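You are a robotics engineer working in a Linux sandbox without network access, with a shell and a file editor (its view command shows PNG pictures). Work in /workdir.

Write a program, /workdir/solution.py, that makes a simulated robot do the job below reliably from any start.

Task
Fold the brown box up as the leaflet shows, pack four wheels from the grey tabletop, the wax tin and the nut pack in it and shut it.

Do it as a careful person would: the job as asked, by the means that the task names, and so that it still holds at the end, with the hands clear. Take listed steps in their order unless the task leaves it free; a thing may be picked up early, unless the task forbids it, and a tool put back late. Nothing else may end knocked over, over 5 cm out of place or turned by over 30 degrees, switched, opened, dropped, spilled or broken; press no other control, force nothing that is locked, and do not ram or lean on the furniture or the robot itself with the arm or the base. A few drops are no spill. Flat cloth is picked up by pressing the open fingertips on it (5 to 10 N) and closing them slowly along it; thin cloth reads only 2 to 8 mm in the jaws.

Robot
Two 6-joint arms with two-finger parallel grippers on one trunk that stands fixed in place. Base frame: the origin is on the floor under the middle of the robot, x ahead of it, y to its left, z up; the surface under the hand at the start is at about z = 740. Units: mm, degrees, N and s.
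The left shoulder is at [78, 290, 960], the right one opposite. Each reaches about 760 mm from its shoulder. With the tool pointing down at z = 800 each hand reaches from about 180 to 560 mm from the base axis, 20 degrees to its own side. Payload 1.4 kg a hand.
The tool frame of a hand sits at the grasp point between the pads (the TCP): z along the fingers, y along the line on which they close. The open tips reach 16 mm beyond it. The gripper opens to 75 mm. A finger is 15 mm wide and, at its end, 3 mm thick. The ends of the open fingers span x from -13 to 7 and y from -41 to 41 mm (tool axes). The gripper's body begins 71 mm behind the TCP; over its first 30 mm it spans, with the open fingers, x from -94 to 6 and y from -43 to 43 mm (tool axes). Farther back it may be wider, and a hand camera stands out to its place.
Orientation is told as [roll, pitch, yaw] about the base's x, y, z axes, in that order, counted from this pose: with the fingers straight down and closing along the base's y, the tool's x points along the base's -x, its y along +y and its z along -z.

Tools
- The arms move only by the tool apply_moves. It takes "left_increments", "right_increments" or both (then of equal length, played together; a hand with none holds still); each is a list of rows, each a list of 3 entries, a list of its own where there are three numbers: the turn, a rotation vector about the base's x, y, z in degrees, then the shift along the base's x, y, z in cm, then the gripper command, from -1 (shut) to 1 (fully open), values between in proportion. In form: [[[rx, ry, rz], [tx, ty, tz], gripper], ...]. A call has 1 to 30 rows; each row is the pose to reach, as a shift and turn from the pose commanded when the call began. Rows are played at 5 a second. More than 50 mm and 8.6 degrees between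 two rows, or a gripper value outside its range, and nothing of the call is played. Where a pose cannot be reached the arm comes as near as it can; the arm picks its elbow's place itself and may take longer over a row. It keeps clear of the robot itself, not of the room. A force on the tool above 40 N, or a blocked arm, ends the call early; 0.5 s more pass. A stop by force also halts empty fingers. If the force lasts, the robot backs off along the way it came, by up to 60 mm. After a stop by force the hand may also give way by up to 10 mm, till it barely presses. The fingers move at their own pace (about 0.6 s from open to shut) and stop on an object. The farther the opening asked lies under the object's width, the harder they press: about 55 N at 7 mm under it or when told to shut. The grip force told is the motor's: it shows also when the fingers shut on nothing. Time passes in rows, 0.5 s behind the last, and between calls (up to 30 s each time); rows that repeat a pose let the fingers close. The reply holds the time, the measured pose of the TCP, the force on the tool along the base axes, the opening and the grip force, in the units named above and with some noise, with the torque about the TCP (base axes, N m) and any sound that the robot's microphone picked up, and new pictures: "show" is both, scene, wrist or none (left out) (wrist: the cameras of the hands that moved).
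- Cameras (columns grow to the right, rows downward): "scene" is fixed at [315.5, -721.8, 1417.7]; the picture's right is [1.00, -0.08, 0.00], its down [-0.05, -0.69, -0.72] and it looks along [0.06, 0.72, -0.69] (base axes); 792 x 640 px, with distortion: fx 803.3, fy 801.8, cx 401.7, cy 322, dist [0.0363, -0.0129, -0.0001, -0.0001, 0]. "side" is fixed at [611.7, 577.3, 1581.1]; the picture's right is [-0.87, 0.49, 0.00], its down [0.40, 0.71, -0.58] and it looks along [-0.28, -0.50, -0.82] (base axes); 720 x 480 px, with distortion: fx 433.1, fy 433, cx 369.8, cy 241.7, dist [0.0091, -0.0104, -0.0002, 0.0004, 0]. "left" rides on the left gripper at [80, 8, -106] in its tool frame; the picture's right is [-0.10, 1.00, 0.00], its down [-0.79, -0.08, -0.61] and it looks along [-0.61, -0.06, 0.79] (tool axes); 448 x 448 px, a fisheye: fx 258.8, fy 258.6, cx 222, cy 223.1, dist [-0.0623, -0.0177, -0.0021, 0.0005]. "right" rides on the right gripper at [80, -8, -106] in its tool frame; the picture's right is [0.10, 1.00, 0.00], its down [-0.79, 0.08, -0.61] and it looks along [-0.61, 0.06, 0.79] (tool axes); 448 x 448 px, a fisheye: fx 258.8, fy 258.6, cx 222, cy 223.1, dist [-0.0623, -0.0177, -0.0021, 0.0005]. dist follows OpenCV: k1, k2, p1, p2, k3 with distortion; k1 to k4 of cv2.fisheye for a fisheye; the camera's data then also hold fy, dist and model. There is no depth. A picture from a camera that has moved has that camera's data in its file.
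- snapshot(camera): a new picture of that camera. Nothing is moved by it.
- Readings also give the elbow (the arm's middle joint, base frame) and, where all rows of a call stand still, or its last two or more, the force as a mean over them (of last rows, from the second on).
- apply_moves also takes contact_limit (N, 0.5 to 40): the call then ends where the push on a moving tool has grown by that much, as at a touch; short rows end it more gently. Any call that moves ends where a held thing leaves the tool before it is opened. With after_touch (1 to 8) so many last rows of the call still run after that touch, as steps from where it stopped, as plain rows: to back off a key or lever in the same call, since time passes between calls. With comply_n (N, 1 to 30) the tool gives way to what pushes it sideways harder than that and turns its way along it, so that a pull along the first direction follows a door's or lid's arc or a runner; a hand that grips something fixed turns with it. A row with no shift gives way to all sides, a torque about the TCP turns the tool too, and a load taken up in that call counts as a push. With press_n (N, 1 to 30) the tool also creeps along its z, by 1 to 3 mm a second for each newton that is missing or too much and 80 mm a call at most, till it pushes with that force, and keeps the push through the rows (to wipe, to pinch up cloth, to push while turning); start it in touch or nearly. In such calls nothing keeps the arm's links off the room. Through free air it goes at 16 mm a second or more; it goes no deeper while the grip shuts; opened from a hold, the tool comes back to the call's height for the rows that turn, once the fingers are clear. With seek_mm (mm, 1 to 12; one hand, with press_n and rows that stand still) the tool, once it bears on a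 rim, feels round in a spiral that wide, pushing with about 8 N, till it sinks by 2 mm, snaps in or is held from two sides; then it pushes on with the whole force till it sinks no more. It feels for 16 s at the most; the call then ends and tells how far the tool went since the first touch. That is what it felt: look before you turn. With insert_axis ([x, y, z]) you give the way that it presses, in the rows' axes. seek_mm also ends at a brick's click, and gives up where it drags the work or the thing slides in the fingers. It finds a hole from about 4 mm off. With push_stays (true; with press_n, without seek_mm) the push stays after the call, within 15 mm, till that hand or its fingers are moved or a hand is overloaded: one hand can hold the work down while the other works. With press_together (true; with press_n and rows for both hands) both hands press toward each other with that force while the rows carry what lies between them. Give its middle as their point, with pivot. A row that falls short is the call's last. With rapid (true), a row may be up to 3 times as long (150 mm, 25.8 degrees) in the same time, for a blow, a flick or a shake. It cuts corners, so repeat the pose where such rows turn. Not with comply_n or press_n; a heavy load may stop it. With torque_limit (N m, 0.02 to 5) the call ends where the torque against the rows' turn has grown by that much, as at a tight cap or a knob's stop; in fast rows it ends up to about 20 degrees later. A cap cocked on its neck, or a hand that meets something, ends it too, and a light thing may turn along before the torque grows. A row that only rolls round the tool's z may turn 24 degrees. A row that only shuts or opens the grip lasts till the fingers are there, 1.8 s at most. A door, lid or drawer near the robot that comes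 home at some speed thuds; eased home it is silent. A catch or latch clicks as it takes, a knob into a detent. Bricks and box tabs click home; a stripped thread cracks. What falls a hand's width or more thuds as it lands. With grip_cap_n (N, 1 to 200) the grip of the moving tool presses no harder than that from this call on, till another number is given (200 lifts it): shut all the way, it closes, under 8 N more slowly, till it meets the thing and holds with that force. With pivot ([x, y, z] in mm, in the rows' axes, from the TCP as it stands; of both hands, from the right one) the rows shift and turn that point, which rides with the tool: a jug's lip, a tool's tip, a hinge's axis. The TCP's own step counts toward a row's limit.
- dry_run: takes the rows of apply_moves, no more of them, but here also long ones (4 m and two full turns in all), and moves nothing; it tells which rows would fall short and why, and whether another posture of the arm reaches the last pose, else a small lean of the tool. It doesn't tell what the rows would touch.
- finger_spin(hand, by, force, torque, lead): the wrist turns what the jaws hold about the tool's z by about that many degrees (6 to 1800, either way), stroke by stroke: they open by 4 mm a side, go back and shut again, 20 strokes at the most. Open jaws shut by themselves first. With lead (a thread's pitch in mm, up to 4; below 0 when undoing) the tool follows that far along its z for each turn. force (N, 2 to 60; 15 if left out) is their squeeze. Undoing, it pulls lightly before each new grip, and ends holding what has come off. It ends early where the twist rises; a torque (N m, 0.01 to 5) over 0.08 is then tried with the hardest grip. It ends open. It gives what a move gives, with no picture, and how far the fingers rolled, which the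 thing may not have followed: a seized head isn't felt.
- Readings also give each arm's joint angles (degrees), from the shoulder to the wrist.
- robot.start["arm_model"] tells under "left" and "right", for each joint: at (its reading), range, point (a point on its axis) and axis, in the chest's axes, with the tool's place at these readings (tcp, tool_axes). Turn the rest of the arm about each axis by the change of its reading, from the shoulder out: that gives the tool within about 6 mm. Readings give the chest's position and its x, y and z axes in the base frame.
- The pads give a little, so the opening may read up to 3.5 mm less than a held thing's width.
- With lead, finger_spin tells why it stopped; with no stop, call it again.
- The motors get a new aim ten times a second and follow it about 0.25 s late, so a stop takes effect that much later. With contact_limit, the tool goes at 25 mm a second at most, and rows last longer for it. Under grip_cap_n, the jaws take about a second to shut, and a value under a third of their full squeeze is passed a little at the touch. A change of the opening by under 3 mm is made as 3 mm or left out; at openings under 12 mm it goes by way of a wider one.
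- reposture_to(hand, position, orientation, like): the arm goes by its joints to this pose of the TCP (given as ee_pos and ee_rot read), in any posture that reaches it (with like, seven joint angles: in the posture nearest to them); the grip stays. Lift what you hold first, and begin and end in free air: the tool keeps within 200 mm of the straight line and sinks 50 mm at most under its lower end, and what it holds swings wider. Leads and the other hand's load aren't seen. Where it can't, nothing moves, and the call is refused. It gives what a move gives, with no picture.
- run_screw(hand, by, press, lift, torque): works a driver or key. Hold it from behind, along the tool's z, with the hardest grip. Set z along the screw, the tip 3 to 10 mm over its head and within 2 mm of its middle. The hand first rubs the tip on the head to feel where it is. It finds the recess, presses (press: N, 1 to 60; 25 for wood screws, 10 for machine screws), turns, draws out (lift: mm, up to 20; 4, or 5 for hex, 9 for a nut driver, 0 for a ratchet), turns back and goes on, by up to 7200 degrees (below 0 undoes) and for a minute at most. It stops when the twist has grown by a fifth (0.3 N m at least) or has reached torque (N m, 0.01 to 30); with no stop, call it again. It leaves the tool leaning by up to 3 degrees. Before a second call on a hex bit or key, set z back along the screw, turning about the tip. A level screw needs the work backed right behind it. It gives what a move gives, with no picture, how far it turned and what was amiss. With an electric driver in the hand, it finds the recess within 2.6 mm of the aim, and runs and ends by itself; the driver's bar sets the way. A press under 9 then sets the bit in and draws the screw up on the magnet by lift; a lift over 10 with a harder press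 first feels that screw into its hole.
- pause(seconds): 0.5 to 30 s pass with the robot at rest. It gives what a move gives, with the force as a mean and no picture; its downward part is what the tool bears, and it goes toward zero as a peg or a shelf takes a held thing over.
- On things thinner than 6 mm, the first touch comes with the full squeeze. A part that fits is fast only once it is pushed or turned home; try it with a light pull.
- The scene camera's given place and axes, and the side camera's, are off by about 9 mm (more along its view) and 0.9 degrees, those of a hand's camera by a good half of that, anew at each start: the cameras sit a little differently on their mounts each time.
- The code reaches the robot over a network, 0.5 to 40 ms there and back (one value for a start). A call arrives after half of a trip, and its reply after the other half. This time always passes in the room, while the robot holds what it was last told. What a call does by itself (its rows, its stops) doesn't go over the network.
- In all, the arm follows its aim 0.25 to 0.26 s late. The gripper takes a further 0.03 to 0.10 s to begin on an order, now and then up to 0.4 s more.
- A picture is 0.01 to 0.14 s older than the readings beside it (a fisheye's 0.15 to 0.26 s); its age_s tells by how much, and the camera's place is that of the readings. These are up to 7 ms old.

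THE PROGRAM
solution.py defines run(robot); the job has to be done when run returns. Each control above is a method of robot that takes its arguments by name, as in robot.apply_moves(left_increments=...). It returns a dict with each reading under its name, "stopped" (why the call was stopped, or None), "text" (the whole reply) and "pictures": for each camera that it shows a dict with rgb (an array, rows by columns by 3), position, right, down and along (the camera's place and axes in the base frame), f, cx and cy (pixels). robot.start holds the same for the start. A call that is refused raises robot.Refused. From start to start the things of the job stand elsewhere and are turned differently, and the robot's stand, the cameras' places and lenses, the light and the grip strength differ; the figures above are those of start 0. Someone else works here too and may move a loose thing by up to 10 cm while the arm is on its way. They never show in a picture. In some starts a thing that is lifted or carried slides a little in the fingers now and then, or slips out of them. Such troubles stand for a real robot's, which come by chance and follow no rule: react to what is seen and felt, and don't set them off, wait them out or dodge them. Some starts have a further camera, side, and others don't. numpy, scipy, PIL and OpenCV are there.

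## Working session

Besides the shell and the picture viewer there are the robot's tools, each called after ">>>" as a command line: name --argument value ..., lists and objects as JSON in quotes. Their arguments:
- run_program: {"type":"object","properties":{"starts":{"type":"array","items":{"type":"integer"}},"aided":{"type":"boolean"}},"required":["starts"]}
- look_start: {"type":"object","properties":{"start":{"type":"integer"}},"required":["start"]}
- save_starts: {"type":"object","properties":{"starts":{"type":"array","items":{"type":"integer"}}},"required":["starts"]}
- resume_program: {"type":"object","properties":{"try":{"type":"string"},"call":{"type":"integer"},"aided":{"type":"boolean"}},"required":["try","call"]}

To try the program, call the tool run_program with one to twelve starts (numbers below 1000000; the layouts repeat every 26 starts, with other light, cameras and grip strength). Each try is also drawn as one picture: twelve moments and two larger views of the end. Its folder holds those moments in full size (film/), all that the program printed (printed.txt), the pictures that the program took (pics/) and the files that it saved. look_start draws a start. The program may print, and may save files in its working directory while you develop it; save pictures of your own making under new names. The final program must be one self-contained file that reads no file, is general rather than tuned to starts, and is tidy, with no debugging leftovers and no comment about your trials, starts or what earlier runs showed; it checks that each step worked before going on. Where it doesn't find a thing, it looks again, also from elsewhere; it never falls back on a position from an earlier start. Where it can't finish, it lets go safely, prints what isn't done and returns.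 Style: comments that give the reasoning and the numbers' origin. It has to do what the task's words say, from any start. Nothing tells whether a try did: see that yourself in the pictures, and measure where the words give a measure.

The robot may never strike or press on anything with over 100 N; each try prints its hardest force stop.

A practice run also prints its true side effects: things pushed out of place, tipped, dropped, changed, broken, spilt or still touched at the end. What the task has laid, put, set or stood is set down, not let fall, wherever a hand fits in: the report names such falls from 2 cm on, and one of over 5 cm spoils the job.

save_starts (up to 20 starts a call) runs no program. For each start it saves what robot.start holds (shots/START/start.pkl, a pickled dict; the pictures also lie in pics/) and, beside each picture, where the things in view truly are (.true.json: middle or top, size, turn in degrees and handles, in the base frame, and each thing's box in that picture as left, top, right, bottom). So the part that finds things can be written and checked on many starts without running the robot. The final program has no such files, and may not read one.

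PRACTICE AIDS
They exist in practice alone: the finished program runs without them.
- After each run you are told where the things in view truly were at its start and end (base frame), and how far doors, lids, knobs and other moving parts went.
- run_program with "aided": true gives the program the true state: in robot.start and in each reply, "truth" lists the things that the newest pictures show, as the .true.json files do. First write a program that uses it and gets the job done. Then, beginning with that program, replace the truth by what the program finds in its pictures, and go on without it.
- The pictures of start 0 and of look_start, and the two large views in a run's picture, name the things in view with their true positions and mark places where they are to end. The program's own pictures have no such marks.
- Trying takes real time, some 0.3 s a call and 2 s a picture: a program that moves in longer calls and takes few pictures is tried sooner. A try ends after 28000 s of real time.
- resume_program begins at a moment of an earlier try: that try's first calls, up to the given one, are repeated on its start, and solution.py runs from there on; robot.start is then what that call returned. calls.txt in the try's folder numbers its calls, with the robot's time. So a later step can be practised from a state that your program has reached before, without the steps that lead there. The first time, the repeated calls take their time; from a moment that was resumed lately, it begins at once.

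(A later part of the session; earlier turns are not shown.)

```bash
cd /workdir && cat src/d_fold.py
```

```text
# ---------------------------------------------------------------- the job

TIP = A([0.0, 0.0, 15.7])           # the middle between the fingers' ends, in tool axes
WORK_PLACE = A([385.0, -55.0])     # both hands reach all round a box here, and stay clear of the easel
HOME = {"left": A([290.0, 220.0, 960.0]), "right": A([290.0, -380.0, 960.0])}
WRIST_TILT = {"left": 28, "right": 14}      # toward the robot: lets the wrist lean far over the box
HOLD = 16.0                         # N on the floor panel; twice what it takes to fold a wall


def steps(first, last, size=10):
    return np.linspace(first, last, 2 + int(abs(last - first) / size))[1:]


def finger_edges(opening):
    """Points along the four long edges of both fingers, in tool axes."""
    behind = np.arange(0, 66, 1.5)
    thick = np.interp(behind, [0, 25, 65], [3, 6.5, 23])
    return np.vstack([np.c_[x + 0 * behind, s * (opening / 2 + y * thick), TIP[2] - behind]
                      for x in (6.7, -13 - behind) for y in (0, 1) for s in (1, -1)])


def easy_axes(hand, place, yaw=0.0, outward=0.0):
    """Fingers down, but leant toward the shoulder where the arm would else be stretched out."""
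    inward = unit([60 - place[0], 300 * SIGN[hand] - place[1]])
    for lean in range(0, 50, 5):
        rot = tool_axes(yaw, lean * inward + [0, SIGN[hand] * outward])
        joints = inverse(hand, place - rot @ TIP, rot)
        if joints is not None and joints[2] > 45:
            break
    return rot


class Job:
    def __init__(self, robot):
        self.belief = Belief()
        self.hands = Hands(robot, self.belief)

    # ----- small moves

    def at(self, place, rot, opening, point=TIP, push=(0, 0, 0), panel="floor", angle=None, folds=()):
        """An aim given in the flat blank's coordinates, carried along by that panel (folded to that angle)."""
        angles = {**self.belief.angles(), **dict(folds), **({} if angle is None else {panel: angle})}
        axes, shift = panel_frames(angles, *self.belief.box())[panel]
        return Aim(axes @ A(place, float) + shift, axes @ rot, opening, point, axes @ A(push, float))

    def way(self, vector):
        return self.belief.box()[0] @ A(vector, float)

    def hinge(self, name):
        axes, shift = self.belief.frames()[name]
        return axes @ PANELS[name].axis, axes @ PANELS[name].pivot + shift

    def go(self, hand, *aims, **options):
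        self.both({hand: list(aims)}, **options)

    def both(self, paths, yielding=False, **options):
        """Card that yields between the jaws is taken for a lost load and stops the call: then go on to the last aims."""
        for _ in range(4):
            if self.hands.move(paths, **options):
                return
            if not (yielding and "left the tool" in self.hands.trouble):
                break
            paths = {hand: path[-1:] for hand, path in paths.items()}
        raise Unfinished("a hand met something: " + self.hands.trouble)

    def wait(self, seconds):
        self.hands.reply = self.hands.robot.pause(seconds=seconds)

    def travel(self, hand, goal, *then, height=110, **options):
        """Through free air by the joints, which never leaves the arm's reach, arching up to that height."""
        start = self.hands.aim(hand)
        first, last = self.hands.arms[hand].joints_for(start), self.hands.arms[hand].joints_for(goal)
        route = []
        for share in np.linspace(0, 1, 3 + int(np.abs(last - first).max() / 5))[1:-1]:
            tcp, rot = forward(hand, first + share * (last - first) + self.belief.joint_error(hand))[:2]
            lift = min(TABLE + height, *(end.tcp[2] + 2 * np.linalg.norm((tcp - end.tcp)[:2]) for end in (start, goal))) - tcp[2]
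            while lift > 0 and joint_margin(hand, tcp + lift * Z, rot) < 0:
                lift -= 5
            route.append(Aim(tcp + max(lift, 0) * Z, rot, start.opening + share * (goal.opening - start.opening)))
        self.go(hand, *route, goal, *then, speed=200, **options)

    def draw_back(self, hand, distance=50, opening=None):
        """Take the push off, open to that width and draw back along the fingers."""
        aim = self.hands.aim(hand).but(push=0 * Z)
        aim = aim if opening is None else aim.but(opening=opening)
        self.go(hand, aim, *[aim] * (opening is not None), aim.but(-distance * aim.rot[:, 2]), speed=120)

    def withdraw(self, hand, distance=50, opening=None):
        self.draw_back(hand, distance, opening)
        self.travel(hand, Aim(HOME[hand], DOWN, 75))

    def press(self, hand, x, y, force=HOLD):
        """Hold the box down with shut fingers. They touch slowly, since a blow would stop the arm."""
        spot = self.at((x, y, CARD), DOWN, 0)
        spot = spot.but(rot=easy_axes(hand, spot.place, outward=22))
        spot = spot.but(point=TIP + X * (6.7 if spot.rot[2, 0] < 0 else -13))
        self.travel(hand, spot.but(70 * Z), spot.but(12 * Z))
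        self.go(hand, spot.but(-4 * Z), speed=20)
        self.go(hand, spot.but(-Z, push=-force * Z))

    def braced(self, hand, *aims, hold=-HOLD * Z, **options):
        """Move one hand while the other, which holds the box, leans against its push."""
        holder = self.hands.aim(OTHER[hand])
        self.both({hand: list(aims), OTHER[hand]: [holder.but(push=hold - aim.push * [1, 1, 0]) for aim in aims]}, **options)

    def follow(self, hand, aims, most=14, **options):
        """Go through the aims against springy card, adding to their push what each miss shows to be lacking."""
        extra = np.zeros(3)
        for aim in aims:
            for _ in range(4):
                push = aim.push + extra
                push *= min(1, most / (np.linalg.norm(push) + 1e-9))
                self.braced(hand, aim.but(push=push), yielding=True, **options)
                miss = aim.place - self.hands.place(hand, aim.point)
                extra = push - aim.push + np.clip(0.7 * self.hands.arms[hand].force_for(miss), -2, 2)
                if np.linalg.norm(miss) < 6:
                    break

    def observe(self, *cameras, moved=(6, 2)):
        self.belief.box_may_have_moved(*moved)
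        return self.belief.fit(self.hands.look(cameras))

    # ----- the sides

    def side_pinch(self, side, angle, opening, x=0, depth=25, tilt=None):
        """The fingers astride a side wall, their ends so far down from its upper edge."""
        s = SIGN[side]
        rot = turn(-s * 90 * X) @ turn(-(WRIST_TILT[side] if tilt is None else tilt) * Y) @ DOWN
        return self.at((x, s * (HALF_Y + WALL - depth), CARD / 2), rot, opening, panel=side + " side", angle=angle)

    def roll(self, hand, crease, start, end, push=-3 * Z, **options):
        """Swing the pinched card about its crease. The slight push keeps the crease on the table."""
        axis, pivot = self.hinge(crease)
        aim = self.hands.aim(hand).but(push=push)
        self.go(hand, *[aim.turned(axis * (angle - start), pivot) for angle in steps(start, end)], **options)

    def shut_on_card(self, hand):
        """Shut the jaws and take the place where the hand has come to rest as its aim."""
        aim = self.hands.aim(hand).but(opening=0)
        self.go(hand, aim, rest=3)
        self.go(hand, aim.but(place=self.hands.place(hand, aim.point)))
        return 1.0 < self.hands.reply[hand + "_opening"] < 5

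    def lift_back_ear(self):
        """No finger gets under flat card. But a finger's corner, pushed on the cut edge of the small
        back ear, lifts it by friction; the ear then stays up by some 20 degrees."""
        rot = turn(14.6 * Z) @ turn(12 * X) @ turn(-5 * Y) @ DOWN        # one corner of one finger leads
        corner, edge, out = A([6.7, -20, 15.7]), A([124.2, -154, 0]), A([0.447, -0.894, 0])

        def on_ear(gap, push, angle=0, rise=0):
            aim = self.at(edge + gap * out, DOWN, 40, corner, push, "right back ear", angle)
            return aim.but(rise * Z, rot=self.way(rot))

        self.press("left", 0, 20)
        self.travel("right", on_ear(10, 0 * Z, rise=40), on_ear(6, 0 * Z, rise=8))
        self.go("right", on_ear(3, -Z), speed=25)
        self.go("right", on_ear(-3, -5.5 * out - Z), speed=10)
        self.go("right", *[on_ear(-3, -5.5 * out + Z * min(2, a / 12), a, 1.5 + min(4, a / 6)) for a in steps(0, 48, 8)], speed=50, rest=8)
        self.go("right", self.hands.aim("right").but(self.way([6, -25, -5]), push=0 * Z))

    def raise_right_side(self):
        """The lower finger goes under the raised ear. Shutting the jaws on it swings the side up."""
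        rot, corner = turn(45 * X) @ DOWN, A([6.7, -27.5, 15.7])
        self.go("right", self.at((104, -178, 30), rot, 55, corner), self.at((104, -170, 6), rot, 55, corner), speed=100)
        self.go("right", self.at((104, -146, 5), rot, 55, corner), speed=30)
        self.go("right", self.at((104, -142, 7), rot, 40, A([6.7, -20, 15.7])), self.side_pinch("right", 45, 0, 111, 22, 0), speed=30)
        self.shut_on_card("right")
        self.withdraw("left")
        self.roll("right", "right side", 45, 90, rest=8)
        self.roll("right", "right side", 90, 50, 0 * Z)
        self.draw_back("right", opening=30)
        self.belief.assume_crease("right side", 45, 6)

    def take_side(self, side, **where):
        angle = self.belief.angles()[side + " side"]
        self.travel(side, self.side_pinch(side, angle, 36, depth=-25, **where), height=0)
        self.go(side, self.side_pinch(side, angle, 36, **where))
        return self.shut_on_card(side)

    def carry_box(self, hand, x, y, yaw):
        """Slide the box by the wall that the hand holds."""
        change = A([x, y, yaw]) - self.belief.x[[0, 1, 5]]
        aim, middle = self.hands.aim(hand).but(push=0 * Z), self.belief.box()[1]
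        self.go(hand, *[aim.turned(change[2] * share * Z, middle).but(share * change * [1, 1, 0]) for share in steps(0, 1, 0.13)], rest=1)
        self.belief.x[[0, 1, 5]] += change

    def crush(self, hand, name, along, angle=165, yaw=0, tilt=0, seconds=4):
        """Card keeps only about 0.57 of the angle to which it was held, so a raised panel is folded nearly flat.
        One fingertip stands on the panel next to it and pins the box, while the closing jaws sweep it over."""
        panel, lean = PANELS[name], 24
        out = np.cross(Z, panel.axis)
        distance = ((panel.corners - panel.pivot[:2]) @ out[:2]).max() + 7
        spot = panel.pivot + along * np.abs(panel.axis) - distance * out + CARD / 2 * Z
        upright = turn(-tilt * np.cross(Z, np.abs(panel.axis))) @ tool_axes(yaw)
        inner, slope = -np.sign(upright[:, 1] @ out), np.tan(np.radians(180 - angle))
        last = distance * slope / (sin(lean) + cos(lean) * slope) - 1.5

        def astride(leaning, opening, force, lift=0):
            point = (6.7 if tilt else -3, inner * (opening / 2 + 1.5), TIP[2])
            return self.at(spot + lift * Z, turn(panel.axis * leaning) @ upright, opening, point, -force * Z, panel.parent)

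        sweep = [astride(np.interp(w, [55, 75], [lean, 4]), w, 22) for w in steps(75, last, 6)]
        self.travel(hand, astride(4, 75, 0, 65), astride(4, 75, 0, 12), height=0)
        self.go(hand, astride(4, 75, 0, -4), speed=20)
        self.go(hand, astride(4, 75, 18), *sweep, rest=5 * seconds, yielding=True)
        self.go(hand, *sweep[::-2], astride(4, 75, 16), astride(4, 75, 0), astride(4, 75, 0, 65), speed=100, yielding=True)
        self.belief.assume_crease(name, 0.57 * angle, 4)

    def set_side(self, side, start):
        """Card keeps about 0.6 of the angle to which it was held, so the wall is folded over till its ears touch."""
        self.roll(side, side + " side", start, 140, rest=40)
        self.roll(side, side + " side", 140, 85, 0 * Z)
        self.belief.assume_crease(side + " side", 82, 3)

    def tip_box(self, hand, angle, x):
        """Pitch the box about a line across it, by the pinched wall. Returns the aims that lower it again."""
        aim = self.hands.aim(hand).but(push=0 * Z)
        aims = [aim.turned(self.way(Y) * a, self.at((x, 0, 0), DOWN, 0).place) for a in np.linspace(0, angle, 4)]
        self.go(hand, *aims, rest=1)
        return aims[::-1]

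    def raise_left_side(self):
        """The right hand tips the blank's front up, so that the left hand's lower finger gets under the left side."""
        lower = self.tip_box("right", 10, 150)
        rot, corner = self.way(np.eye(3)).T @ self.side_pinch("left", 45, 0).rot, A([6.7, 37.5, 15.7])
        self.travel("left", self.at((-45, 215, 60), rot, 75, corner), self.at((-45, 190, 7), rot, 75, corner))
        self.go("left", self.at((-45, 140, 6), rot, 75, corner))
        self.go("right", *lower)
        self.go("left", self.side_pinch("left", 45, 0, -35), speed=30)
        self.shut_on_card("left")
        self.withdraw("right", opening=30)

    # ----- the ears

    def fold_ear(self, side, end):
        """The inner finger sweeps the ear round, then the jaws fold it nearly flat against its wall."""
        s, name = SIGN[side], f"{side} {end} ear"
        ahead = 1 if end == "back" else -1
        rot = self.side_pinch(side, None, 0, tilt=10 if end == "back" else 5).rot

        def against(angle, opening, gap=0):
            # A finger touches the ear's upper edge 15 mm behind its end, with its straight or its sloping side.
            point = (6.7 if end == "back" else -28, -s * (opening / 2 + 2), 0.7)
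            return self.at((ahead * (78.5 + 40), s * 159, -2 - gap), DOWN, opening, point, panel=name, angle=angle).but(rot=rot)

        def closing(angle):
            return against(angle, min(70, 6 + 40 * sin(angle) + (162 - angle)))

        start = self.belief.angles()[name]
        self.travel(side, against(start, 70, 12).but(45 * Z), against(start, 70, 12), height=130)
        self.go(side, *[against(a, 70) for a in steps(start, 130)], *map(closing, steps(130, 162)), speed=80, rest=25, yielding=True)
        self.go(side, *map(closing, steps(162, 80)), speed=120, yielding=True)
        self.go(side, self.hands.aim(side).but(45 * Z), speed=120)
        self.belief.assume_crease(name, 86, 6)

    # ----- the front wall

    def on_front_flap(self, wall, top, inner, lean, opening, force, reach=172, y=25):
        """The left hand's farther fingertip on the outside of the inner wall, with the three creases at these angles."""
        axes, shift = panel_frames({"front wall": wall, "wall top": top, "inner wall": inner})["inner wall"]
        corner = np.interp(wall + top + inner, [160, 200], [3, 0])
        return self.at(axes @ A([-reach, y, 0]) + shift, tool_axes(-90, (-lean, 0)), opening, (0, opening / 2 + corner, TIP[2]), force * axes[:, 2])

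    def raise_front_wall(self):
        self.take_side("right", x=15, tilt=-20)
        self.roll("right", "right side", self.belief.angles()["right side"], 93, 0 * Z)
        self.belief.assume_crease("right side", 92, 2)
        self.carry_box("right", 430, -70, -50)
        self.observe("scene")
        held = self.hands.aim("right")
        self.tip_box("right", 9, 150)
        low = self.at((-155, 25, 14), tool_axes(-90, (-45, 0)), 0)
        self.travel("left", low.but(self.way([-50, 0, 60])), low.but(self.way([-45, 0, 3])))
        self.go("left", low)
        under = self.on_front_flap(14, 7, 6, 45, 0, 2.5, 152)
        self.both({"right": [held.but(push=-5 * Z - under.push * [1, 1, 0])], "left": [under]}, speed=40)
        self.braced("left", under)
        self.braced("left", *[self.on_front_flap(angle, 8, 7, 45, max(0, angle - 45), 3.5, 158) for angle in steps(14, 88)])
        for name, angle in (("front wall", 89), ("wall top", 6), ("inner wall", 5), ("left front ear", 90), ("right front ear", 90)):
            self.belief.assume_crease(name, angle, 3)
        self.observe("scene", "left")

    def roll_front_wall(self):
        def bent(bend):
            top = min(max(bend - 15, bend / 2), 98)
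            lean = np.interp(bend, [20, 45, 80, 110, 125], [45, 35, 18, 5, 0])
            tip = self.on_front_flap(90, top, bend - top, lean, 0, 0, 173)
            span = (tip.place - self.at((-HALF_X - CARD / 2, 0, 0), DOWN, 0).place) @ self.way(X)
            aim = self.on_front_flap(90, top, bend - top, lean, span / cos(lean) + np.interp(bend, [30, 85, 110], [30, 5, 0]),
                                     np.interp(bend, [12, 36], [3, 7]), 173)
            return aim.but(push=aim.push + self.way(X) * max(0, 3.5 - aim.push @ self.way(X)))

        def astride(opening, height, down):
            return self.at((-HALF_X - CARD / 2, 25, height), tool_axes(-90), opening, (0, -opening / 2, TIP[2]), (2, 0, -down))

        self.roll("right", "right side", 93, 89, -5 * Z)
        self.follow("left", map(bent, range(12, 121, 12)))
        self.follow("left", [astride(36, 24, 8), astride(32, 15, 8)], most=18)
        for opening in (24, 16, 0):
            self.braced("left", astride(max(opening, 9), 17, 4).but(opening=opening), yielding=True, rest=3)
        aim = self.hands.aim("left")
        self.go("left", aim, grip_cap_n=14, rest=5, yielding=True)
        self.go("left", aim.but(push=-28 * Z), rest=8, yielding=True)
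        self.go("left", aim.but(push=-2 * Z), grip_cap_n=200, rest=2, yielding=True)

    def press_wall_top(self):
        spot = self.at((-HALF_X + CARD, 0, WALL + CARD), DOWN, 0, TIP - 3 * X)
        self.travel("left", spot.but(50 * Z), spot.but(12 * Z))
        self.go("left", spot.but(-3 * Z), speed=20)
        self.go("left", spot.but(push=-26 * Z), rest=15)
        self.withdraw("left")

    # ----- the lid

    def hold_front(self, y=-68, yaw=90):
        """The double front wall is a rigid handle for the whole box."""
        grip = self.at((-HALF_X + CARD, y, 16), tool_axes(yaw), 40)
        self.travel("left", grip.but(70 * Z), grip)
        self.shut_on_card("left")
        return 6 < self.hands.reply["left_opening"] < 13

    def bear_down(self, hand):
        """The hand on the front wall presses as if on the floor panel behind it."""
        aim = self.hands.aim(hand)
        spot = self.at((-35, -25, 16), DOWN, 0).place
        self.go(hand, aim.but(place=spot, point=(spot - aim.tcp) @ aim.rot, push=-HOLD * Z))

    def flap_pinch(self, opening, wall, flap, tilt=20, push=(0, 0, 0)):
        """The right hand's fingers astride the flap's free edge; the push is given in the lid's axes."""
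        along, across = A([-cos(tilt), sin(tilt), 0]), A([-sin(tilt), -cos(tilt), 0])
        folds = {"back wall": wall, "lid flap": flap}
        aim = self.at((303, -10, CARD / 2), np.c_[across, np.cross(along, across), along], opening, panel="lid flap", folds=folds)
        return aim.but(push=self.way(turn(-wall * Y) @ A(push, float)))

    def raise_lid(self):
        """Tipping the box lifts the lid's end to where it can be pinched. A pull along the lid keeps its
        own crease straight, so that only the back wall's folds."""
        lower = self.tip_box("left", -21, -HALF_X)
        edge = self.at((-HALF_X, 0, 0), DOWN, 0).place
        first = self.flap_pinch(75, -3, 12).turned(self.way(Y) * -21, edge)
        self.travel("right", first.but(-60 * first.rot[:, 2]), first, height=200)
        self.shut_on_card("right")
        self.both({"left": lower[1:], "right": [self.flap_pinch(0, wall, 12).turned(self.way(Y) * (wall - 21), edge) for wall in (7, 14, 21)]})
        self.bear_down("left")
        self.go("right", *[self.flap_pinch(0, wall, 18 - wall / 3, push=(4, 0, 1.8)) for wall in steps(21, 91)], speed=100, rest=25, yielding=True)
        self.go("right", *[self.flap_pinch(0, wall, 0) for wall in steps(91, 52)], speed=100, yielding=True)
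        self.draw_back("right", 50, 40)
        self.belief.assume_crease("back wall", 52, 5)
        self.belief.assume_crease("lid", 3, 3)

    def fold_wing(self, side):
        """The fingers come along the crease from the lid's free end, so that a roll of the wrist folds the wing."""
        s, name, tilt = SIGN[side], side + " lid wing", 10
        along, across = A([-cos(tilt), -s * sin(tilt), 0]), A([sin(tilt), -s * cos(tilt), 0])

        def pinch(angle, opening, folds={"back wall": 55}):
            return self.at((247, s * 132, CARD / 2), np.c_[across, np.cross(along, across), along], opening, (6.7, 0, TIP[2]),
                           panel=name, angle=angle, folds=folds)

        first = pinch(35, 70, {}).but(rot=pinch(35, 70, {"back wall": 53, "lid": 0}).rot)
        self.travel("right", first.but(-95 * first.rot[:, 2]), first, height=280)
        self.go("right", first.but(opening=0), rest=3)
        self.go("right", *[pinch(angle, 0) for angle in steps(35, 160)], rest=40, yielding=True)
        self.go("right", *[pinch(angle, 0) for angle in steps(160, 90)], yielding=True)
        self.draw_back("right", 70, 30)
        self.belief.assume_crease(name, 90, 4)

    def fold_flap(self, most=125):
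        wall = self.belief.angles()["back wall"]
        first = self.flap_pinch(50, wall, 5, 40)
        self.travel("right", first.but(-60 * first.rot[:, 2]), first, height=280)
        self.go("right", first.but(opening=0), rest=3)
        self.go("right", *[self.flap_pinch(0, max(wall - angle / 3, 32), angle, 40) for angle in steps(5, most)], rest=20, yielding=True)
        self.go("right", *[self.flap_pinch(0, wall, 0.56 * most, 40)], yielding=True)
        self.draw_back("right", 60, 30)
        self.belief.assume_crease("lid flap", 0.55 * most, 5)

    def shut_lid(self):
        hold = self.way([3, 0, -20])

        def shoehorn(lean, lift=0, push=hold):
            return self.at((-HALF_X - CARD / 2, -45, WALL + CARD + lift), tool_axes(180, (-lean, 0)), 30, (-7, 0, TIP[2])).but(push=push)

        def on_lid(wall, lid, force, gap=0):
            aim = self.at((131.3 + 75, 55, -gap), DOWN, 0, TIP - 3 * X, (0, 0, force), "lid", lid, {"back wall": wall})
            return aim.but(rot=self.way(turn(12 * Z) @ tool_axes(90, (np.interp(wall + lid, [33, 90, 180], [78, 52, 25]), 0))))

        self.travel("left", shoehorn(35, 50, 0 * Z), shoehorn(35, 12, 0 * Z))
        self.go("left", shoehorn(35, -3, 0 * Z), speed=20)
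        self.go("left", shoehorn(35))
        wall = self.belief.angles()["back wall"] + self.belief.angles()["lid"]
        first = on_lid(wall, 0, 0, 15)
        self.travel("right", first.but(-90 * first.rot[:, 2]), first)
        self.braced("right", *[on_lid(angle, 0, (angle - wall) / 20) for angle in steps(wall, 90)], hold=hold)
        self.follow("right", [on_lid(90, angle, min(4.5, 2.5 + angle / 15)) for angle in (15, 30, 40, 48, 56, 63)], most=9, hold=hold)
        push = self.hands.aim("left").push
        self.go("left", *[shoehorn(lean, 0, push) for lean in (25, 15, 5, -2)], rest=2)
        self.follow("right", [on_lid(90, angle, 5) for angle in (72, 81)], most=12, hold=hold)
        push = self.hands.aim("left").push
        self.go("left", shoehorn(30, 0, push))
        self.braced("right", on_lid(90, 90, 14), hold=hold, rest=5)
```

```bash
cd /workdir && cat dev/dbg.py mk.sh dev/fake.py dev/ov.py dev/e5.py dev/e6.py dev/e7.py dev/e8.py dev/e9.py dev/e10.py dev/reach.py dev/r6.py
```

```text
# ======== dev helpers
import pickle, time, sys
np.set_printoptions(precision=1, suppress=True, linewidth=200)
SHORT={'right side':'sR','left side':'sL','right front ear':'feR','left front ear':'feL','right back ear':'beR','left back ear':'beL','front wall':'F','wall top':'T','inner wall':'I','back wall':'B','lid':'L','right lid wing':'wR','left lid wing':'wL','lid flap':'fl'}
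def truth(reply):
    out={}
    for t in reply.get('truth',[]):
        if t['name']=='brown box': out['box']=(*t['centre'],(t['yaw']+270)%360-180,t['tilt'])
        elif 'now' in t: out[t['name'][10:]]=t['now']
    T={t['name'][10:]:t for t in reply.get('truth',[])}
    if 'box' in out and not out['box'][4] and 'back wall' not in out:
        Q=turn(out['box'][3]*Z); o=A(out['box'][:3]); loc=lambda p:(A(p)-o)@Q-[81.5,0,.5]
        if 'lid' in T: p=loc(T['lid']['pivot']); out['back wall']=np.degrees(np.arctan2(p[2],p[0]))
        elif 'lid flap' in T:
            p=loc(T['lid flap']['pivot']); r=np.hypot(p[0],p[2]); L=np.arccos(np.clip((r*r-49.8**2-153.7**2)/(2*49.8*153.7),-1,1))
            out['~pitch']=np.degrees(np.arctan2(p[2],p[0])); out['~L']=np.degrees(L)
    return out
def tstr(reply):
    return ' '.join('%s=%s'%(SHORT.get(k,k), ('%.0f'%v) if k!='box' else ','.join('%.0f'%a for a in v)) for k,v in truth(reply).items() if k=='box' or abs(v)>=1.5 and not(k in QUIET and abs(v-90)<8))
def odd(r):
    return [l[:200] for l in r['text'].split('\n') if l.strip() and not l.startswith(('time','left_','right_','left joints','right joints','chest','truth')) and 'png' not in l and 'icture' not in l]
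FAKE=False; QUIET=()
class Dev(Job):
    trace=False
    def __init__(s,robot,state=None):
        Job.__init__(s,robot); s.r=robot; s.b=s.belief; s.h=s.hands; s.n=0
        if state:
            s.b.__dict__.update(state['b']); s.__dict__.update(state.get('j',{})); s.n=0
            for h in SIGN:
                a=s.h.arms[h]; a.command,a.joints,a.lead,d=state[h]; a.aim=Aim(**d)
    def state(s):
        return {'b':s.b.__dict__,'j':{k:v for k,v in s.__dict__.items() if k not in('r','b','h','belief','hands','trace','n')},**{h:(a.command,a.joints,a.lead,a.aim.__dict__) for h,a in s.h.arms.items()}}
    def save(s,name):
        if FAKE: return
        s.wait(0.5); pickle.dump(s.state(),open(name+'.pkl','wb')); print('SAVED',name,'t',s.h.reply['time'])
    def rep(s,h,tag=''):
        Q,o=s.b.box(); a=s.h.aim(h); r=s.h.reply
        f=lambda v:','.join('%.0f'%x for x in v)
        print(tag,h[0],f((a.place-o)@Q),'d',f((s.h.place(h,a.point)-a.place)@Q),'F',f(A(r[h+'_ft_force'])@Q),'w%.0f'%r[h+'_opening'],tstr(r) if r['pictures'] else '', *odd(r))
    def both(s,paths,**kw):
        if s.trace>1 and kw.get('show','none')=='none': kw['show']='scene' if s.trace==2 else 'both'
        err=None
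        try: Job.both(s,paths,**kw)
        except Unfinished as e: err=e
        if FAKE:
            s.r.report(s,paths)
            if err: raise err
            return
        if s.trace>1: s.n+=1; pickle.dump((s.b.__dict__,s.h.reply),open('log%02d.pkl'%s.n,'wb'))
        if s.trace or err or odd(s.h.reply):
            f=sys._getframe(1)
            while f.f_code.co_name in('go','roll','shut_on_card','travel','draw_back','braced','follow'): f=f.f_back
            for h in list(paths)[:1 if s.trace else 2]: s.rep(h,'%d %s:%d'%(s.n,f.f_code.co_name[:6],f.f_lineno))
        if err: raise err
    def cheat(s,tag='',pose=True):
        """state from truth; the pictures are kept for work on the vision"""
        if FAKE: return
        s.wait(0.5); V=s.h.look(['scene','left','right']); t=truth(s.r.snapshot(camera='scene'))
        for h in SIGN: t={**truth(s.r.snapshot(camera=h)),**t} if 0 else t
        s.h.reply['truth']=[]; print('==',tag,' '.join('%s=%s'%(SHORT.get(k,k),np.round(v)) for k,v in t.items() if k=='box' or abs(v)>1.5))
        for k,v in t.items():
            if k in CREASES: s.b.assume_crease(k,v,1)
        if pose and 'box' in t:
            for i,j in((0,0),(1,1),(5,3)): s.b.assume(i,t['box'][j],1.5 if i<5 else .7)
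        sh=s.b.fit(V); print('   fit',np.round(sh,2),s.b.x[[0,1,2,5]])
        pickle.dump((s.state(),{k:v for k,v in s.h.reply.items()},t),open('see_%s.pkl'%tag,'wb'))
    def observe(s,*a,**k):
        if FAKE: return [1]
        x=s.b.x.copy(); sh=Job.observe(s,*a,**k); s.n+=1
        r=s.h.reply; r['truth']=s.r.snapshot(camera='scene').get('truth',[]) if 'truth' not in r or not r['truth'] else r['truth']; t=truth(r)
        pickle.dump((s.b.__dict__,r),open('log%02d.pkl'%s.n,'wb'))
        an=s.b.angles()
        print(s.n,'OBS',x[[0,1,5]],'->',s.b.x[[0,1,5]],'true',t.get('box'),np.round(sh,2)*100,' '.join('%s=%.0f/%.0f'%(SHORT[k],an[k],v) for k,v in t.items() if k in an and max(abs(v),abs(an[k]))>2.5))
        return sh
    def survey(s):
        b,H=s.b,s.h
        H.move({h:[Aim([330,SIGN[h]*150,980],tool_axes(-SIGN[h]*20),75)] for h in SIGN},speed=150,rest=2,show='both')
        V=H.look(['scene','left','right']); f=find_blank(b,V)
        b.assume(0,f[0],15);b.assume(1,f[1],15);b.assume(5,f[2],3)
        print([b.measure_fingertips(v) for v in V[1:]],[b.fit([v]) for v in V])
        for h,sg in SIGN.items():
            o=OTHER[h]; H.move({o:[Aim([300,-sg*330,960],DOWN,75)]},speed=150)
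            for p,yaw,lean in (((60,sg*20,110),-sg*60,(0,0)),((50,sg*90,90),sg*20,(0,sg*25)),((110,sg*40,130),0,(-15,0))):
                H.move({h:[s.at(p,tool_axes(yaw,lean),75,(0,0,0))]},speed=150,rest=2,show='wrist')
                v,=H.look([h]); t=b.measure_fingertips(v); x=b.x.copy(); sh=b.fit([v]); print(h,t,np.round(sh,2),b.joint_error(h),b.x[AT[h]][:3],b.x[[0,1,2,5]])
            H.move({h:[Aim([300,sg*330,960],DOWN,75)]},speed=150)
        print('truth',tstr(s.r.start))
#!/bin/bash
# mk.sh file.py [RUN STATE]  : build solution.py for dev; with RUN/STATE embeds that state and prints the call to resume from
cat src/[a-y]_*.py dev/dbg.py "$1" > solution.py
if [ -n "$2" ]; then
python3 - "$2" "$3" <<'P'
import sys,glob,base64,re
run=sorted(glob.glob('runs/%s*'%sys.argv[1]))[0]
open('solution.py','a').write('\nimport base64\nSTATE=pickle.loads(base64.b64decode(%r))\n'%base64.b64encode(open(f'{run}/{sys.argv[2]}.pkl','rb').read()))
t=re.search(r'SAVED %s t ([\d.]+)'%sys.argv[2],open(run+'/printed.txt').read()).group(1)
print(run,t,[l[:60] for l in open(run+'/calls.txt') if re.search(r'\b%s\b'%re.escape(t),l[:40])])
P
fi
python3 -m py_compile solution.py
# kinematic stand-in: python3 dev/fake.py [-v]  (runs solution.py with its STATE; reports tight clearances)
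import sys,types,os
sol=types.ModuleType('s'); exec(compile(open('solution.py').read(),'solution.py','exec'),sol.__dict__)
globals().update({k:v for k,v in sol.__dict__.items() if not k.startswith('__')}); sol.FAKE=True
from scipy.spatial.transform import Rotation as Ro
from scipy.spatial.distance import cdist
class Fake:
    def __init__(s):
        s.c={h:sol.STATE[h][0] for h in SIGN}; s.w={h:sol.STATE[h][3]['opening'] for h in SIGN}; s.t=0; s.m={}; s.start=s.reply()
    def reply(s):
        r={'time':s.t,'stopped':None,'text':'','pictures':{}}
        for h,(p,R) in s.c.items():
            q=inverse(h,p,R)
            r.update({h+'_ee_pos':p,h+'_ee_rot':Ro.from_matrix(R@DOWN.T).as_euler('xyz',degrees=True),h+'_opening':max(s.w[h],2),h+'_ft_force':[0,0,0],h+'_joint angles':np.insert(q if q is not None else np.zeros(6),2,0)})
        return r
    def pause(s,seconds): s.t+=seconds; return s.reply()
    def apply_moves(s,show=None,**kw):
        c0=dict(s.c); inc={h:kw[h+'_increments'] for h in SIGN if h+'_increments' in kw}
        for k in range(len(next(iter(inc.values())))):
            for h,rows in inc.items():
                r,t,g=rows[k]; s.c[h]=(c0[h][0]+10*A(t),turn(r)@c0[h][1]); s.w[h]=(g+1)*37.5
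            s.t+=.2; B={}
            for h in SIGN:
                q=inverse(h,*s.c[h])
                if q is None: s.m['reach']=-99; continue
                B[h]=arm_spheres(h,q,s.w[h])
                if h in inc:
                    b=B[h]; n=len(hand_spheres(0))+5
                    s.low('joint',min((q-JOINT_RANGE[:,0]).min(),(JOINT_RANGE[:,1]-q).min())); s.low('elbow',q[2]-20)
                    s.low('body',(np.hypot(np.maximum(b[:n,0]-163,0),np.maximum(b[:n,2]-850,0))-b[:n,3]).min())
                    s.low('table',(b[b[:,3]>12,2]-b[b[:,3]>12,3]).min()-740)
                    s.low('easel',(np.hypot(np.maximum(np.interp(b[:,1],[30,130,400],[600,550,490])+.3*(b[:,2]-740)-b[:,0],0),np.maximum(30-b[:,1],0))-b[:,3]).min())
            if len(B)==2: s.low('hands',(cdist(B['left'][:,:3],B['right'][:,:3])-B['left'][:,3:]-B['right'][:,3]).min())
        s.t+=.5; return s.reply()
    def low(s,k,v): s.m[k]=min(s.m.get(k,1e9),v)
    def report(s,d,paths):
        f=sys._getframe(2)
        while f.f_code.co_name in('go','roll','shut_on_card','travel','draw_back','braced','follow'): f=f.f_back
        lim=dict(joint=5,elbow=14,body=10,table=8,easel=10,hands=18,reach=0)
        bad={k:round(v) for k,v in s.m.items() if v<lim[k] or '-v' in sys.argv}
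        if bad: print('%s:%d'%(f.f_code.co_name,f.f_lineno),list(paths),bad)
        s.m={}
sol.Arm.force_for=lambda s,m:np.zeros(3)
r=Fake(); sol.run(r); print('fake done, t=%.0f'%r.t)
# ov.py RUN hand size  n[:cam] ...   overlay believed fingers (green) and true box (cyan) on logged pictures -> dev/v.png
import sys,glob,pickle,types
src=''.join(open(f).read() for f in sorted(glob.glob('src/[a-y]_*.py')))+open('dev/dbg.py').read()
exec(src)
run=sorted(glob.glob('runs/%s*'%sys.argv[1]))[-1]; hand=sys.argv[2]; half=int(sys.argv[3]); tiles=[]; W=400
for it in sys.argv[4:]:
    n,cam=(it+':scene').split(':')[:2]
    bd,r=pickle.load(open('%s/log%02d.pkl'%(run,int(n)),'rb')); b=Belief(); b.__dict__.update(bd)
    v=b.view(cam,r); t=truth(r); img=r['pictures'][cam]['rgb']
    tcp,rot=forward(hand,v.joints[hand]+b.joint_error(hand))[:2]
    c=v.pixels(tcp-20*rot[:,2]) if cam not in SIGN else A([224,224]); h=half if cam not in SIGN else 200; k=W/(2*h)
    M=A([[k,0,k*(h-c[0])],[0,k,k*(h-c[1])]]); out=cv2.warpAffine(img,M,(W,W),flags=cv2.INTER_CUBIC)
    out=(255*(out/255.)**.7).astype(np.uint8)
    px=lambda p:(v.pixels(p)@M[:,:2].T+M[:,2])
    for hh in SIGN:
        tcp,rot=forward(hh,v.joints[hh]+b.joint_error(hh))[:2]
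        for p in px(finger_edges(v.opening[hh])[::2]@rot.T+tcp): cv2.circle(out,tuple(int(a) for a in p),0,(0,255,0))
    if 'box' in t: b.x[[0,1,5]]=t['box'][0]-1,t['box'][1],t['box'][3]
    fr=panel_frames({**b.angles(),**t},*b.box())
    for name,pn in PANELS.items():
        cs=pn.corners; pts=np.vstack([np.linspace(a,bb,8) for a,bb in zip(cs,np.roll(cs,-1,0))]); P3=np.c_[pts,np.full(len(pts),1.5)]@fr[name][0].T+fr[name][1]
        cv2.polylines(out,[np.round(px(P3)*8).astype(np.int32)],True,(0,200,255),1,cv2.LINE_AA,3)
    cv2.putText(out,it,(3,14),0,.5,(255,255,0)); tiles.append(out)
while len(tiles)%min(4,len(tiles)): tiles.append(0*tiles[0])
cols=min(4,len(tiles)); cv2.imwrite('dev/v.png',np.vstack([np.hstack(tiles[i:i+cols]) for i in range(0,len(tiles),cols)])[...,::-1])
def run(robot):
    d=Dev(robot,STATE); d.trace=1
    d.withdraw('left'); d.withdraw('right'); d.cheat('a')
    d.lift_back_ear(); d.cheat('ear'); d.save('ear')
    d.trace=2
    d.raise_right_side(); d.cheat('right'); d.save('right')
    d.take_side('right'); a=d.b.angles()['right side']
    d.roll('right','right side',a,85)
    d.carry_box('right',WORK_PLACE); d.cheat('carried')
    d.set_side('right',85); d.save('set')
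    d.raise_left_side(); d.save('left')
    d.set_side('left',45); d.withdraw('left',opening=30); d.cheat('sides'); d.save('sides')
def run(robot):
    d=Dev(robot,STATE); d.trace=0
    d.roll_front_wall(); d.save('squeezed'); d.trace=3; d.latch(); d.cheat('front'); d.save('front')
def run(robot):
    d=Dev(robot,STATE); d.trace=2
    for side in ('right','left'):
        d.crush(side,side+' side',0,tilt=10); d.withdraw(side,0); d.observe('scene')
    d.save('sides'); d.trace=1
    for side in ('right','left'):
        d.press(OTHER[side],10,-SIGN[side]*50,10)
        d.fold_ear(side,'front'); d.withdraw(OTHER[side]); d.withdraw(side,0); d.observe('scene')
    d.save('ears')
def run(robot):
    d=Dev(robot,STATE); d.trace=1
    d.press_wall_top(); d.observe('scene'); d.trace=0
    d.hold_front(25,-90); d.carry_box('left',345,-85,0); d.withdraw('left',opening=35); d.observe('scene')
    for side in ('right','left'):
        d.press(OTHER[side],10,-SIGN[side]*50,10)
        d.fold_ear(side,'back'); d.withdraw(OTHER[side]); d.withdraw(side,0); d.observe('scene')
    d.save('backears')
    d.hold_front(25,-90); d.carry_box('left',350,10,-50); d.draw_back('left',70,35); d.observe('scene')
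    d.hold_front(); d.carry_box('left',350,20,-68); d.observe('scene'); d.trace=2
    d.raise_lid(); d.cheat('lid'); d.save('lid')
QUIET=('right side','left side','right front ear','left front ear','front wall','wall top','inner wall','right back ear','left back ear')
def run(robot):
    d=Dev(robot,STATE); d.trace=2
    d.carry_box('left',490,-27,-112); d.observe('scene'); d.bear_down('left')
    d.fold_wing('right'); d.withdraw('right',0); d.save('wing')
    d.carry_box('left',450,-15,-127); d.observe('scene'); d.bear_down('left')
    d.fold_wing('left'); d.withdraw('right',0); d.observe('scene'); d.save('wings')
    d.carry_box('left',385,-15,-75); d.observe('scene'); d.bear_down('left')
    d.fold_flap(); d.withdraw('right',0); d.observe('scene'); d.save('flap')
QUIET=('right side','left side','right front ear','left front ear','front wall','wall top','inner wall','right back ear','left back ear')
def run(robot):
    d=Dev(robot,STATE); d.trace=0
    d.carry_box('left',425,-25,-116); d.draw_back('left',70,35); d.observe('scene'); d.save('open'); d.trace=2
    d.shut_lid(); d.save('shut')
    d.draw_back('left',60); d.wait(10); d.draw_back('right',60); d.withdraw('right',0); d.withdraw('left',0); d.wait(10); d.cheat('end')
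import glob,itertools
exec(''.join(open(f).read() for f in sorted(glob.glob('/workdir/src/[a-c]_*.py'))))
np.set_printoptions(precision=0,suppress=True,linewidth=200)
TIP=A([0,0,15.7])
def pose(box,angles,panel,place,rot,point=TIP):
    ax,sh=panel_frames(angles,turn(box[2]*Z),A([box[0],box[1],TABLE]))[panel]
    R=ax@rot; return ax@A(place,float)+sh-R@point,R
def margin(hand,p):
    q=inverse(hand,*p)
    if q is None: return -99
    b=arm_spheres(hand,q,10)[:len(hand_spheres(0))+5]
    body=(np.hypot(np.maximum(b[:,0]-163,0),np.maximum(b[:,2]-850,0))-b[:,3]).min()
    return min(joint_margin(hand,*p),q[2]-25,body)
def wing(side,tilt,flip=False):
    s=SIGN[side]; z=A([-cos(tilt),-s*sin(tilt),0]); x=A([sin(tilt),-s*cos(tilt),0])*(-1 if flip else 1)
    return np.c_[x,np.cross(z,x),z]
if __name__=='__main__':
  for side in SIGN:
    res=[]
    for bx,by,yaw,tilt,B,flip in itertools.product((330,380,430),(-40,20,80),range(-120,1,15),(30,45,60,75),(50,),(0,1)):
        m=min(margin('right',pose((bx,by,yaw),{'back wall':B,side+' lid wing':t},side+' lid wing',(243,SIGN[side]*134,1.5),wing(side,tilt,flip))) for t in (45,80,115,152))
        res.append((round(m),bx,by,yaw,tilt,flip))
    res.sort(reverse=True); print(side,res[:14])
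    for yaw in range(-120,1,15): print('  ',yaw,[r for r in res if r[3]==yaw][:3])
  res=[]
  for bx,by,yaw,t,fl in itertools.product((330,380,430),(-40,20,80),range(-120,1,15),(-30,0,30),(1,-1)):
        z=A([-cos(t),sin(t),0]); x=fl*np.cross(Z,z); R=np.c_[x,np.cross(z,x),z]
        m=min(margin('right',pose((bx,by,yaw),{'back wall':50,'lid flap':a},'lid flap',(305,0,1.5),R)) for a in (30,60,90,125))
        res.append((round(m),bx,by,yaw,t,fl))
  res.sort(reverse=True)
  for yaw in range(-120,1,15): print('flap',yaw,[r for r in res if r[3]==yaw][:3])
from r4 import *
def horn(box,lean,y,up=0): return pose(box,{},'floor',(-83,y,53+up),tool_axes(180,(-lean,0)),A([-7,0,15.7]))
def pusher(box,B,L,y,head,yaw,u=75):
    ax,sh=panel_frames({'back wall':B,'lid':L})['lid']; p=ax@A([131.3+u,y,0])+sh
    lean=np.interp(B+L,[33,90,180],[72,50,25])
    return pose(box,{},'floor',p,turn(head*Z)@tool_axes(yaw,(lean,0)))
if __name__=='__main__':
 for box in itertools.product((420,455),(-15,),(-105,-112,-120,-128)):
  for yl,yr in((-50,60),(50,-60)):
    l=round(min(margin('left',horn(box,a,yl,u)) for a in(38,20,-3) for u in (0,60)))
    r=sorted([(round(min(margin('right',back(pusher(box,B,L,yr,h,yw),d)) for B,L,d in((33,0,70),(33,0,0),(60,5,0),(90,15,0),(90,60,0),(90,90,0)))),round(min(gap(horn(box,a,yl),pusher(box,90,L,yr,h,yw),40,0) for a,L in((35,40),(35,65),(0,65),(0,80)))),h,yw) for h in(-20,0,20,40) for yw in(90,-90)])[::-1][:4]
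    print(box,yl,'left',l,r)
 for box in ((455,-15,-120),(455,-15,-112),(420,-15,-105)):
    print(box,sorted([(round(min(margin('right',flap(box,B,ph,t,fl,y)) for ph in(10,45,80,125))),B,t,fl,y) for t in(-20,0,20,40,55) for fl in(1,-1) for B in (15,33) for y in (-40,10)])[::-1][:5])
```

View /workdir/start0/pics/000_scene.png

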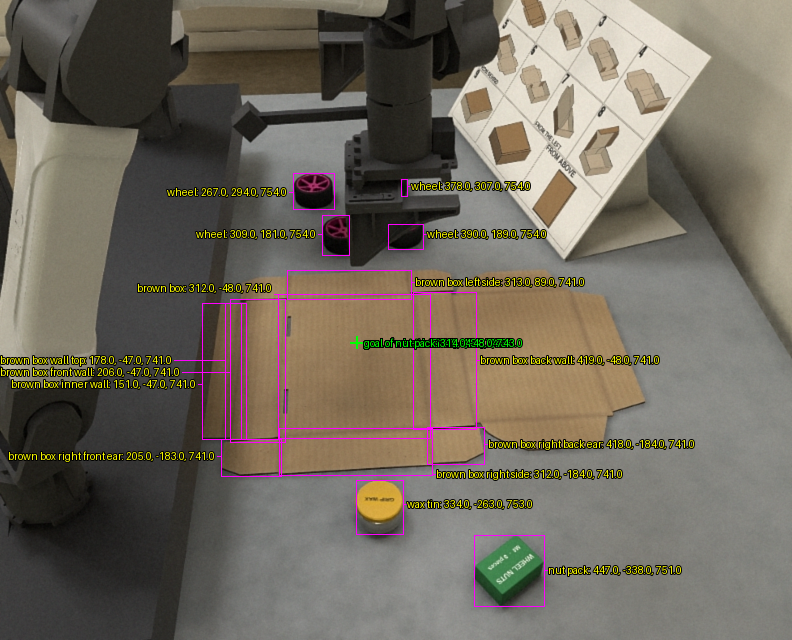

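```bash
cd /workdir && ls runs | tail -8 && ls runs/051_start24 && ls shots/0 shots/0/pics && cat shots/0/pics/*scene.true.json | head -c 3500; cat dev/lay.py dev/top.py dev/mont.py dev/r4.py
```

```text
044_start24
045_start24
046_start24
047_start24
048_start24
049_start24
050_start24
051_start24
calls.txt
film
film.png
log01.pkl
log02.pkl
log03.pkl
log04.pkl
log05.pkl
log06.pkl
log07.pkl
log08.pkl
log09.pkl
log10.pkl
log11.pkl
log12.pkl
log13.pkl
log14.pkl
log15.pkl
log16.pkl
log17.pkl
log18.pkl
log19.pkl
log20.pkl
log21.pkl
log22.pkl
log23.pkl
log24.pkl
log25.pkl
log26.pkl
log27.pkl
log28.pkl
log29.pkl
open.pkl
pics
printed.txt
see_end.pkl
shut.pkl
solution.py
shots/0:
pics
start.pkl

shots/0/pics:
000_left.json
000_left.png
000_left.true.json
000_right.json
000_right.png
000_right.true.json
000_scene.json
000_scene.png
000_scene.true.json
000_side.json
000_side.png
000_side.true.json
{"time_s": 0.0, "things": [{"name": "brown box", "centre": [312.0, -48.0, 741.0], "size": [223.0, 163.0, 3.0], "yaw": -90.0, "tilt": 0, "foot_top_z": [740.0, 743.0], "box": [278, 294, 430, 438]}, {"name": "wheel", "centre": [309.0, 181.0, 754.0], "size": [57.0, 57.0, 27.0], "yaw": -95.0, "tilt": 0, "foot_top_z": [740.0, 767.0], "box": [322, 215, 349, 255]}, {"name": "brown box inside", "top": [314.0, -48.0, 743.0], "size": [196.0, 126.0], "yaw": -90.0}, {"name": "wheel", "centre": [390.0, 189.0, 754.0], "size": [57.0, 57.0, 27.0], "yaw": -74.0, "tilt": 0, "foot_top_z": [740.0, 767.0], "box": [388, 224, 423, 249]}, {"name": "wheel", "centre": [267.0, 294.0, 754.0], "size": [57.0, 57.0, 27.0], "yaw": -56.0, "tilt": 0, "foot_top_z": [740.0, 767.0], "box": [293, 173, 334, 209]}, {"name": "wheel", "centre": [378.0, 307.0, 754.0], "size": [57.0, 57.0, 27.0], "yaw": -37.0, "tilt": 0, "foot_top_z":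 [740.0, 767.0], "box": [401, 179, 407, 196]}, {"name": "wax tin", "centre": [334.0, -263.0, 753.0], "size": [45.0, 45.0, 26.0], "yaw": 174.0, "tilt": 0, "foot_top_z": [740.0, 766.0], "box": [356, 480, 403, 534]}, {"name": "nut pack", "centre": [447.0, -338.0, 751.0], "size": [52.0, 36.0, 22.0], "yaw": -146.0, "tilt": 0, "foot_top_z": [740.0, 762.0], "box": [474, 535, 544, 606]}, {"name": "brown box back wall", "centre": [419.0, -48.0, 741.0], "moves": "turns", "axis": [0.0, -1.0, 0.0], "pivot": [394.0, -48.0, 741.0], "now": -0.0, "shut_open": [90.0, 0.0], "box": [413, 292, 476, 429]}, {"name": "brown box right side", "centre": [312.0, -184.0, 741.0], "moves": "turns", "axis": [-1.0, 0.0, 0.0], "pivot": [312.0, -159.0, 741.0], "now": 0.0, "shut_open": [90.0, 0.0], "box": [279, 428, 432, 475]}, {"name": "brown box front wall", "centre": [206.0, -47.0, 741.0], "moves": "turns", "axis": [0.0, 1.0, 0.0], "pivot": [231.0, -47.0, 741.0], "now": -0.0, "shut_open": [90.0, 0.0], "box": [230, 299, 285, 442]}, {"name": "brown box right back ear", "centre": [418.0, -184.0, 741.0], "handles": [[439.0, -180.0, 741.0]], "moves": "turns", "axis": [0.0, -1.0, 0.0], "pivot": [390.0, -184.0, 741.0], "now": 0.0, "shut_open": [90.0, 0.0], "box": [427, 427, 484, 464]}, {"name": "brown box wall top", "centre": [178.0, -47.0, 741.0], "moves": "turns", "axis": [0.0, 1.0, 0.0], "pivot": [182.0, -47.0, 741.0], "now": -0.0, "shut_open": [90.0, 0.0], "box": [225, 303, 246, 439]}, {"name": "brown box right front ear", "centre": [205.0, -183.0, 741.0], "handles": [[182.0, -179.0, 741.0]], "moves": "turns", "axis": [0.0, 1.0, 0.0], "pivot": [234.0, -184.0, 741.0], "now": -0.0, "shut_open": [90.0, 0.0], "box": [221, 439, 281, 476]}, {"name": "brown box left side", "centre": [313.0, 89.0, 741.0], "moves":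 "turns", "axis": [1.0, 0.0, 0.0], "pivot": [313.0, 64.0, 741.0], "now": 0.0, "shut_open": [90.0, 0.0], "box": [287, 270, 411, 299]}, {"name": "brown box inner wall", "centre": [151.0, -47.0, 741.0], "handles": [[135.0, -47.0, 741.0]], "moves": "turns", "axis": [0.0, 1.0, 0.0], "pivot": [175.0, -47.0, 741.0], "now": -0.0, "shut_open": [90.0, 0.0], "box": [202, 303, 241, 439]}]}import sys; sys.path.insert(0,'dev')
from model import *
import json,glob
from PIL import Image
ims=[]; allw=[]
for s in range(26):
    T={}
    for f in glob.glob(f'shots/{s}/pics/*.true.json'):
        for t in json.load(open(f))['things']:
            if 'centre' in t and 'moves' not in t: T[(t['name'],tuple(t['centre']))]=t
    im=np.full((290,220,3),230,np.uint8)
    px=lambda P:np.round(np.c_[(P[:,0]-50)/3.7,(520-P[:,1])/3.7]).astype(np.int32)
    for (n,c),t in T.items():
        if n=='brown box':
            Q=rv([0,0,t['yaw']+90])[:2,:2]
            for p in PANELS.values(): cv2.polylines(im,[px(p['poly']@Q.T+c[:2])],True,(160,110,50))
        else:
            Q=rv([0,0,t['yaw']])[:2,:2]; a,b=A(t['size'][:2])/2
            if n in('wheel','wax tin'): cv2.circle(im,tuple(map(int,px(A([c[:2]]))[0])),int(a/3.7),(200,0,200) if n=='wheel' else (200,160,0),-1)
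            else: cv2.polylines(im,[px(A([[a,b],[-a,b],[-a,-b],[a,-b]])@Q.T+c[:2])],True,(0,120,0))
            allw.append((n,*c[:2]))
    cv2.line(im,(0,140),(220,140),(150,150,255));cv2.line(im,(95,0),(95,290),(150,150,255));cv2.rectangle(im,(0,0),(219,289),(0,0,0))
    cv2.putText(im,str(s),(3,15),0,.5,(0,0,0)); ims.append(im)
ims+=[ims[0]*0]*2
Image.fromarray(np.vstack([np.hstack(ims[i:i+7]) for i in range(0,28,7)])).save('dev/v.png')
for n in set(a[0] for a in allw):
    P=A([a[1:] for a in allw if a[0]==n]); print(n,len(P),P.min(0),P.max(0))
import sys,pickle,glob
exec(open('src/a_geom.py').read()+open('src/b_see.py').read())
from PIL import Image
def top(view,step=4,z=TABLE):
    g=np.stack(np.meshgrid(np.arange(60,900,step),np.arange(620,-620,-step),[z]),-1)[:,:,0]
    px=view.pixels(g).astype(np.float32)
    im=cv2.remap(view.picture['rgb'],px[...,0],px[...,1],cv2.INTER_LINEAR); im[~view.inside(g)]=0
    return im
if __name__=='__main__':
    ims=[]
    for s in range(26):
        st=pickle.load(open(f'shots/{s}/start.pkl','rb'))
        im=top(View('scene',st))
        if 'side' in st['pictures']:
            i2=top(View('side',st)); m=im.sum(2)==0; im[m]=i2[m]
        for x in (200,400,600,800): cv2.line(im,((x-60)//4,0),((x-60)//4,400),(0,0,255))
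        for y in (-400,-200,0,200,400): cv2.line(im,(0,(620-y)//4),(400,(620-y)//4),(0,0,255))
        cv2.putText(im,str(s),(3,15),0,.5,(255,255,0)); ims.append(im)
    ims+=[ims[0]*0]*2
    Image.fromarray(np.vstack([np.hstack(ims[i:i+7]) for i in range(0,28,7)])).save('dev/v.png')
import sys,glob,os
from PIL import Image, ImageDraw
# mont.py run cols scale item[:crop] ...
run=sorted(glob.glob('runs/%s*'%sys.argv[1]))[-1]; cols=int(sys.argv[2]); w=int(sys.argv[3])
ims=[]
crop=None
for it in sys.argv[4:]:
    if it.startswith('c='):
        crop=tuple(map(int,it[2:].split(','))) if len(it)>2 else None; continue
    fs=sorted(glob.glob(run+'/pics/'+it+'.png') or glob.glob(run+'/'+it+'.png'))
    for f in fs:
        im=Image.open(f).convert('RGB')
        if crop: im=im.crop(crop)
        im=im.resize((w,int(im.height*w/im.width)),Image.LANCZOS)
        ImageDraw.Draw(im).text((3,3),os.path.basename(f)[:-4],fill=(255,255,0)); ims.append(im)
h=max(i.height for i in ims); rows=(len(ims)+cols-1)//cols
W=Image.new('RGB',(cols*w,rows*h))
for i,im in enumerate(ims): W.paste(im,(i%cols*w,i//cols*h))
W.save('dev/v.png'); print(W.size)
from r3 import *
from scipy.spatial.distance import cdist
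def hold(box,y=0): return pose(box,{},'floor',(-78.5,y,16),tool_axes(90))
def minx(box,ang):
    fr=panel_frames(ang,turn(box[2]*Z),A([box[0],box[1],TABLE]))
    return min((np.c_[p.corners,np.zeros(len(p.corners))]@fr[n][0].T+fr[n][1])[:,0].min() for n,p in PANELS.items() if 'lid' in n)
if __name__=='__main__':
 for box in itertools.product((385,410,430),(-10,20),(-100,-108,-116,-124)):
    ws=[(round(min(margin('right',back(wingp(box,side,B,w),d)) for B in (33,42) for w in (15,90) for d in (0,100))),round(min(margin('right',wingp(box,side,55,w)) for w in(20,60,90,120,160)))) for side in SIGN]
    l=hold(box); print(box,'wings L,R',ws,'left',round(margin('left',l)),'minx',round(minx(box,{'back wall':33})),round(minx(box,{'back wall':33,'right lid wing':88})))
```

```bash
cd /workdir && python3 dev/lay.py && cp dev/v.png dev/lay.png && python3 dev/top.py && cp dev/v.png dev/topv.png
```

```text
leaflet 1 [707. 354.] [707. 354.]
wheel 104 [209.  22.] [587. 416.]
nut pack 26 [ 277. -422.] [ 640. -179.]
wax tin 26 [ 230. -391.] [ 620. -253.]
```

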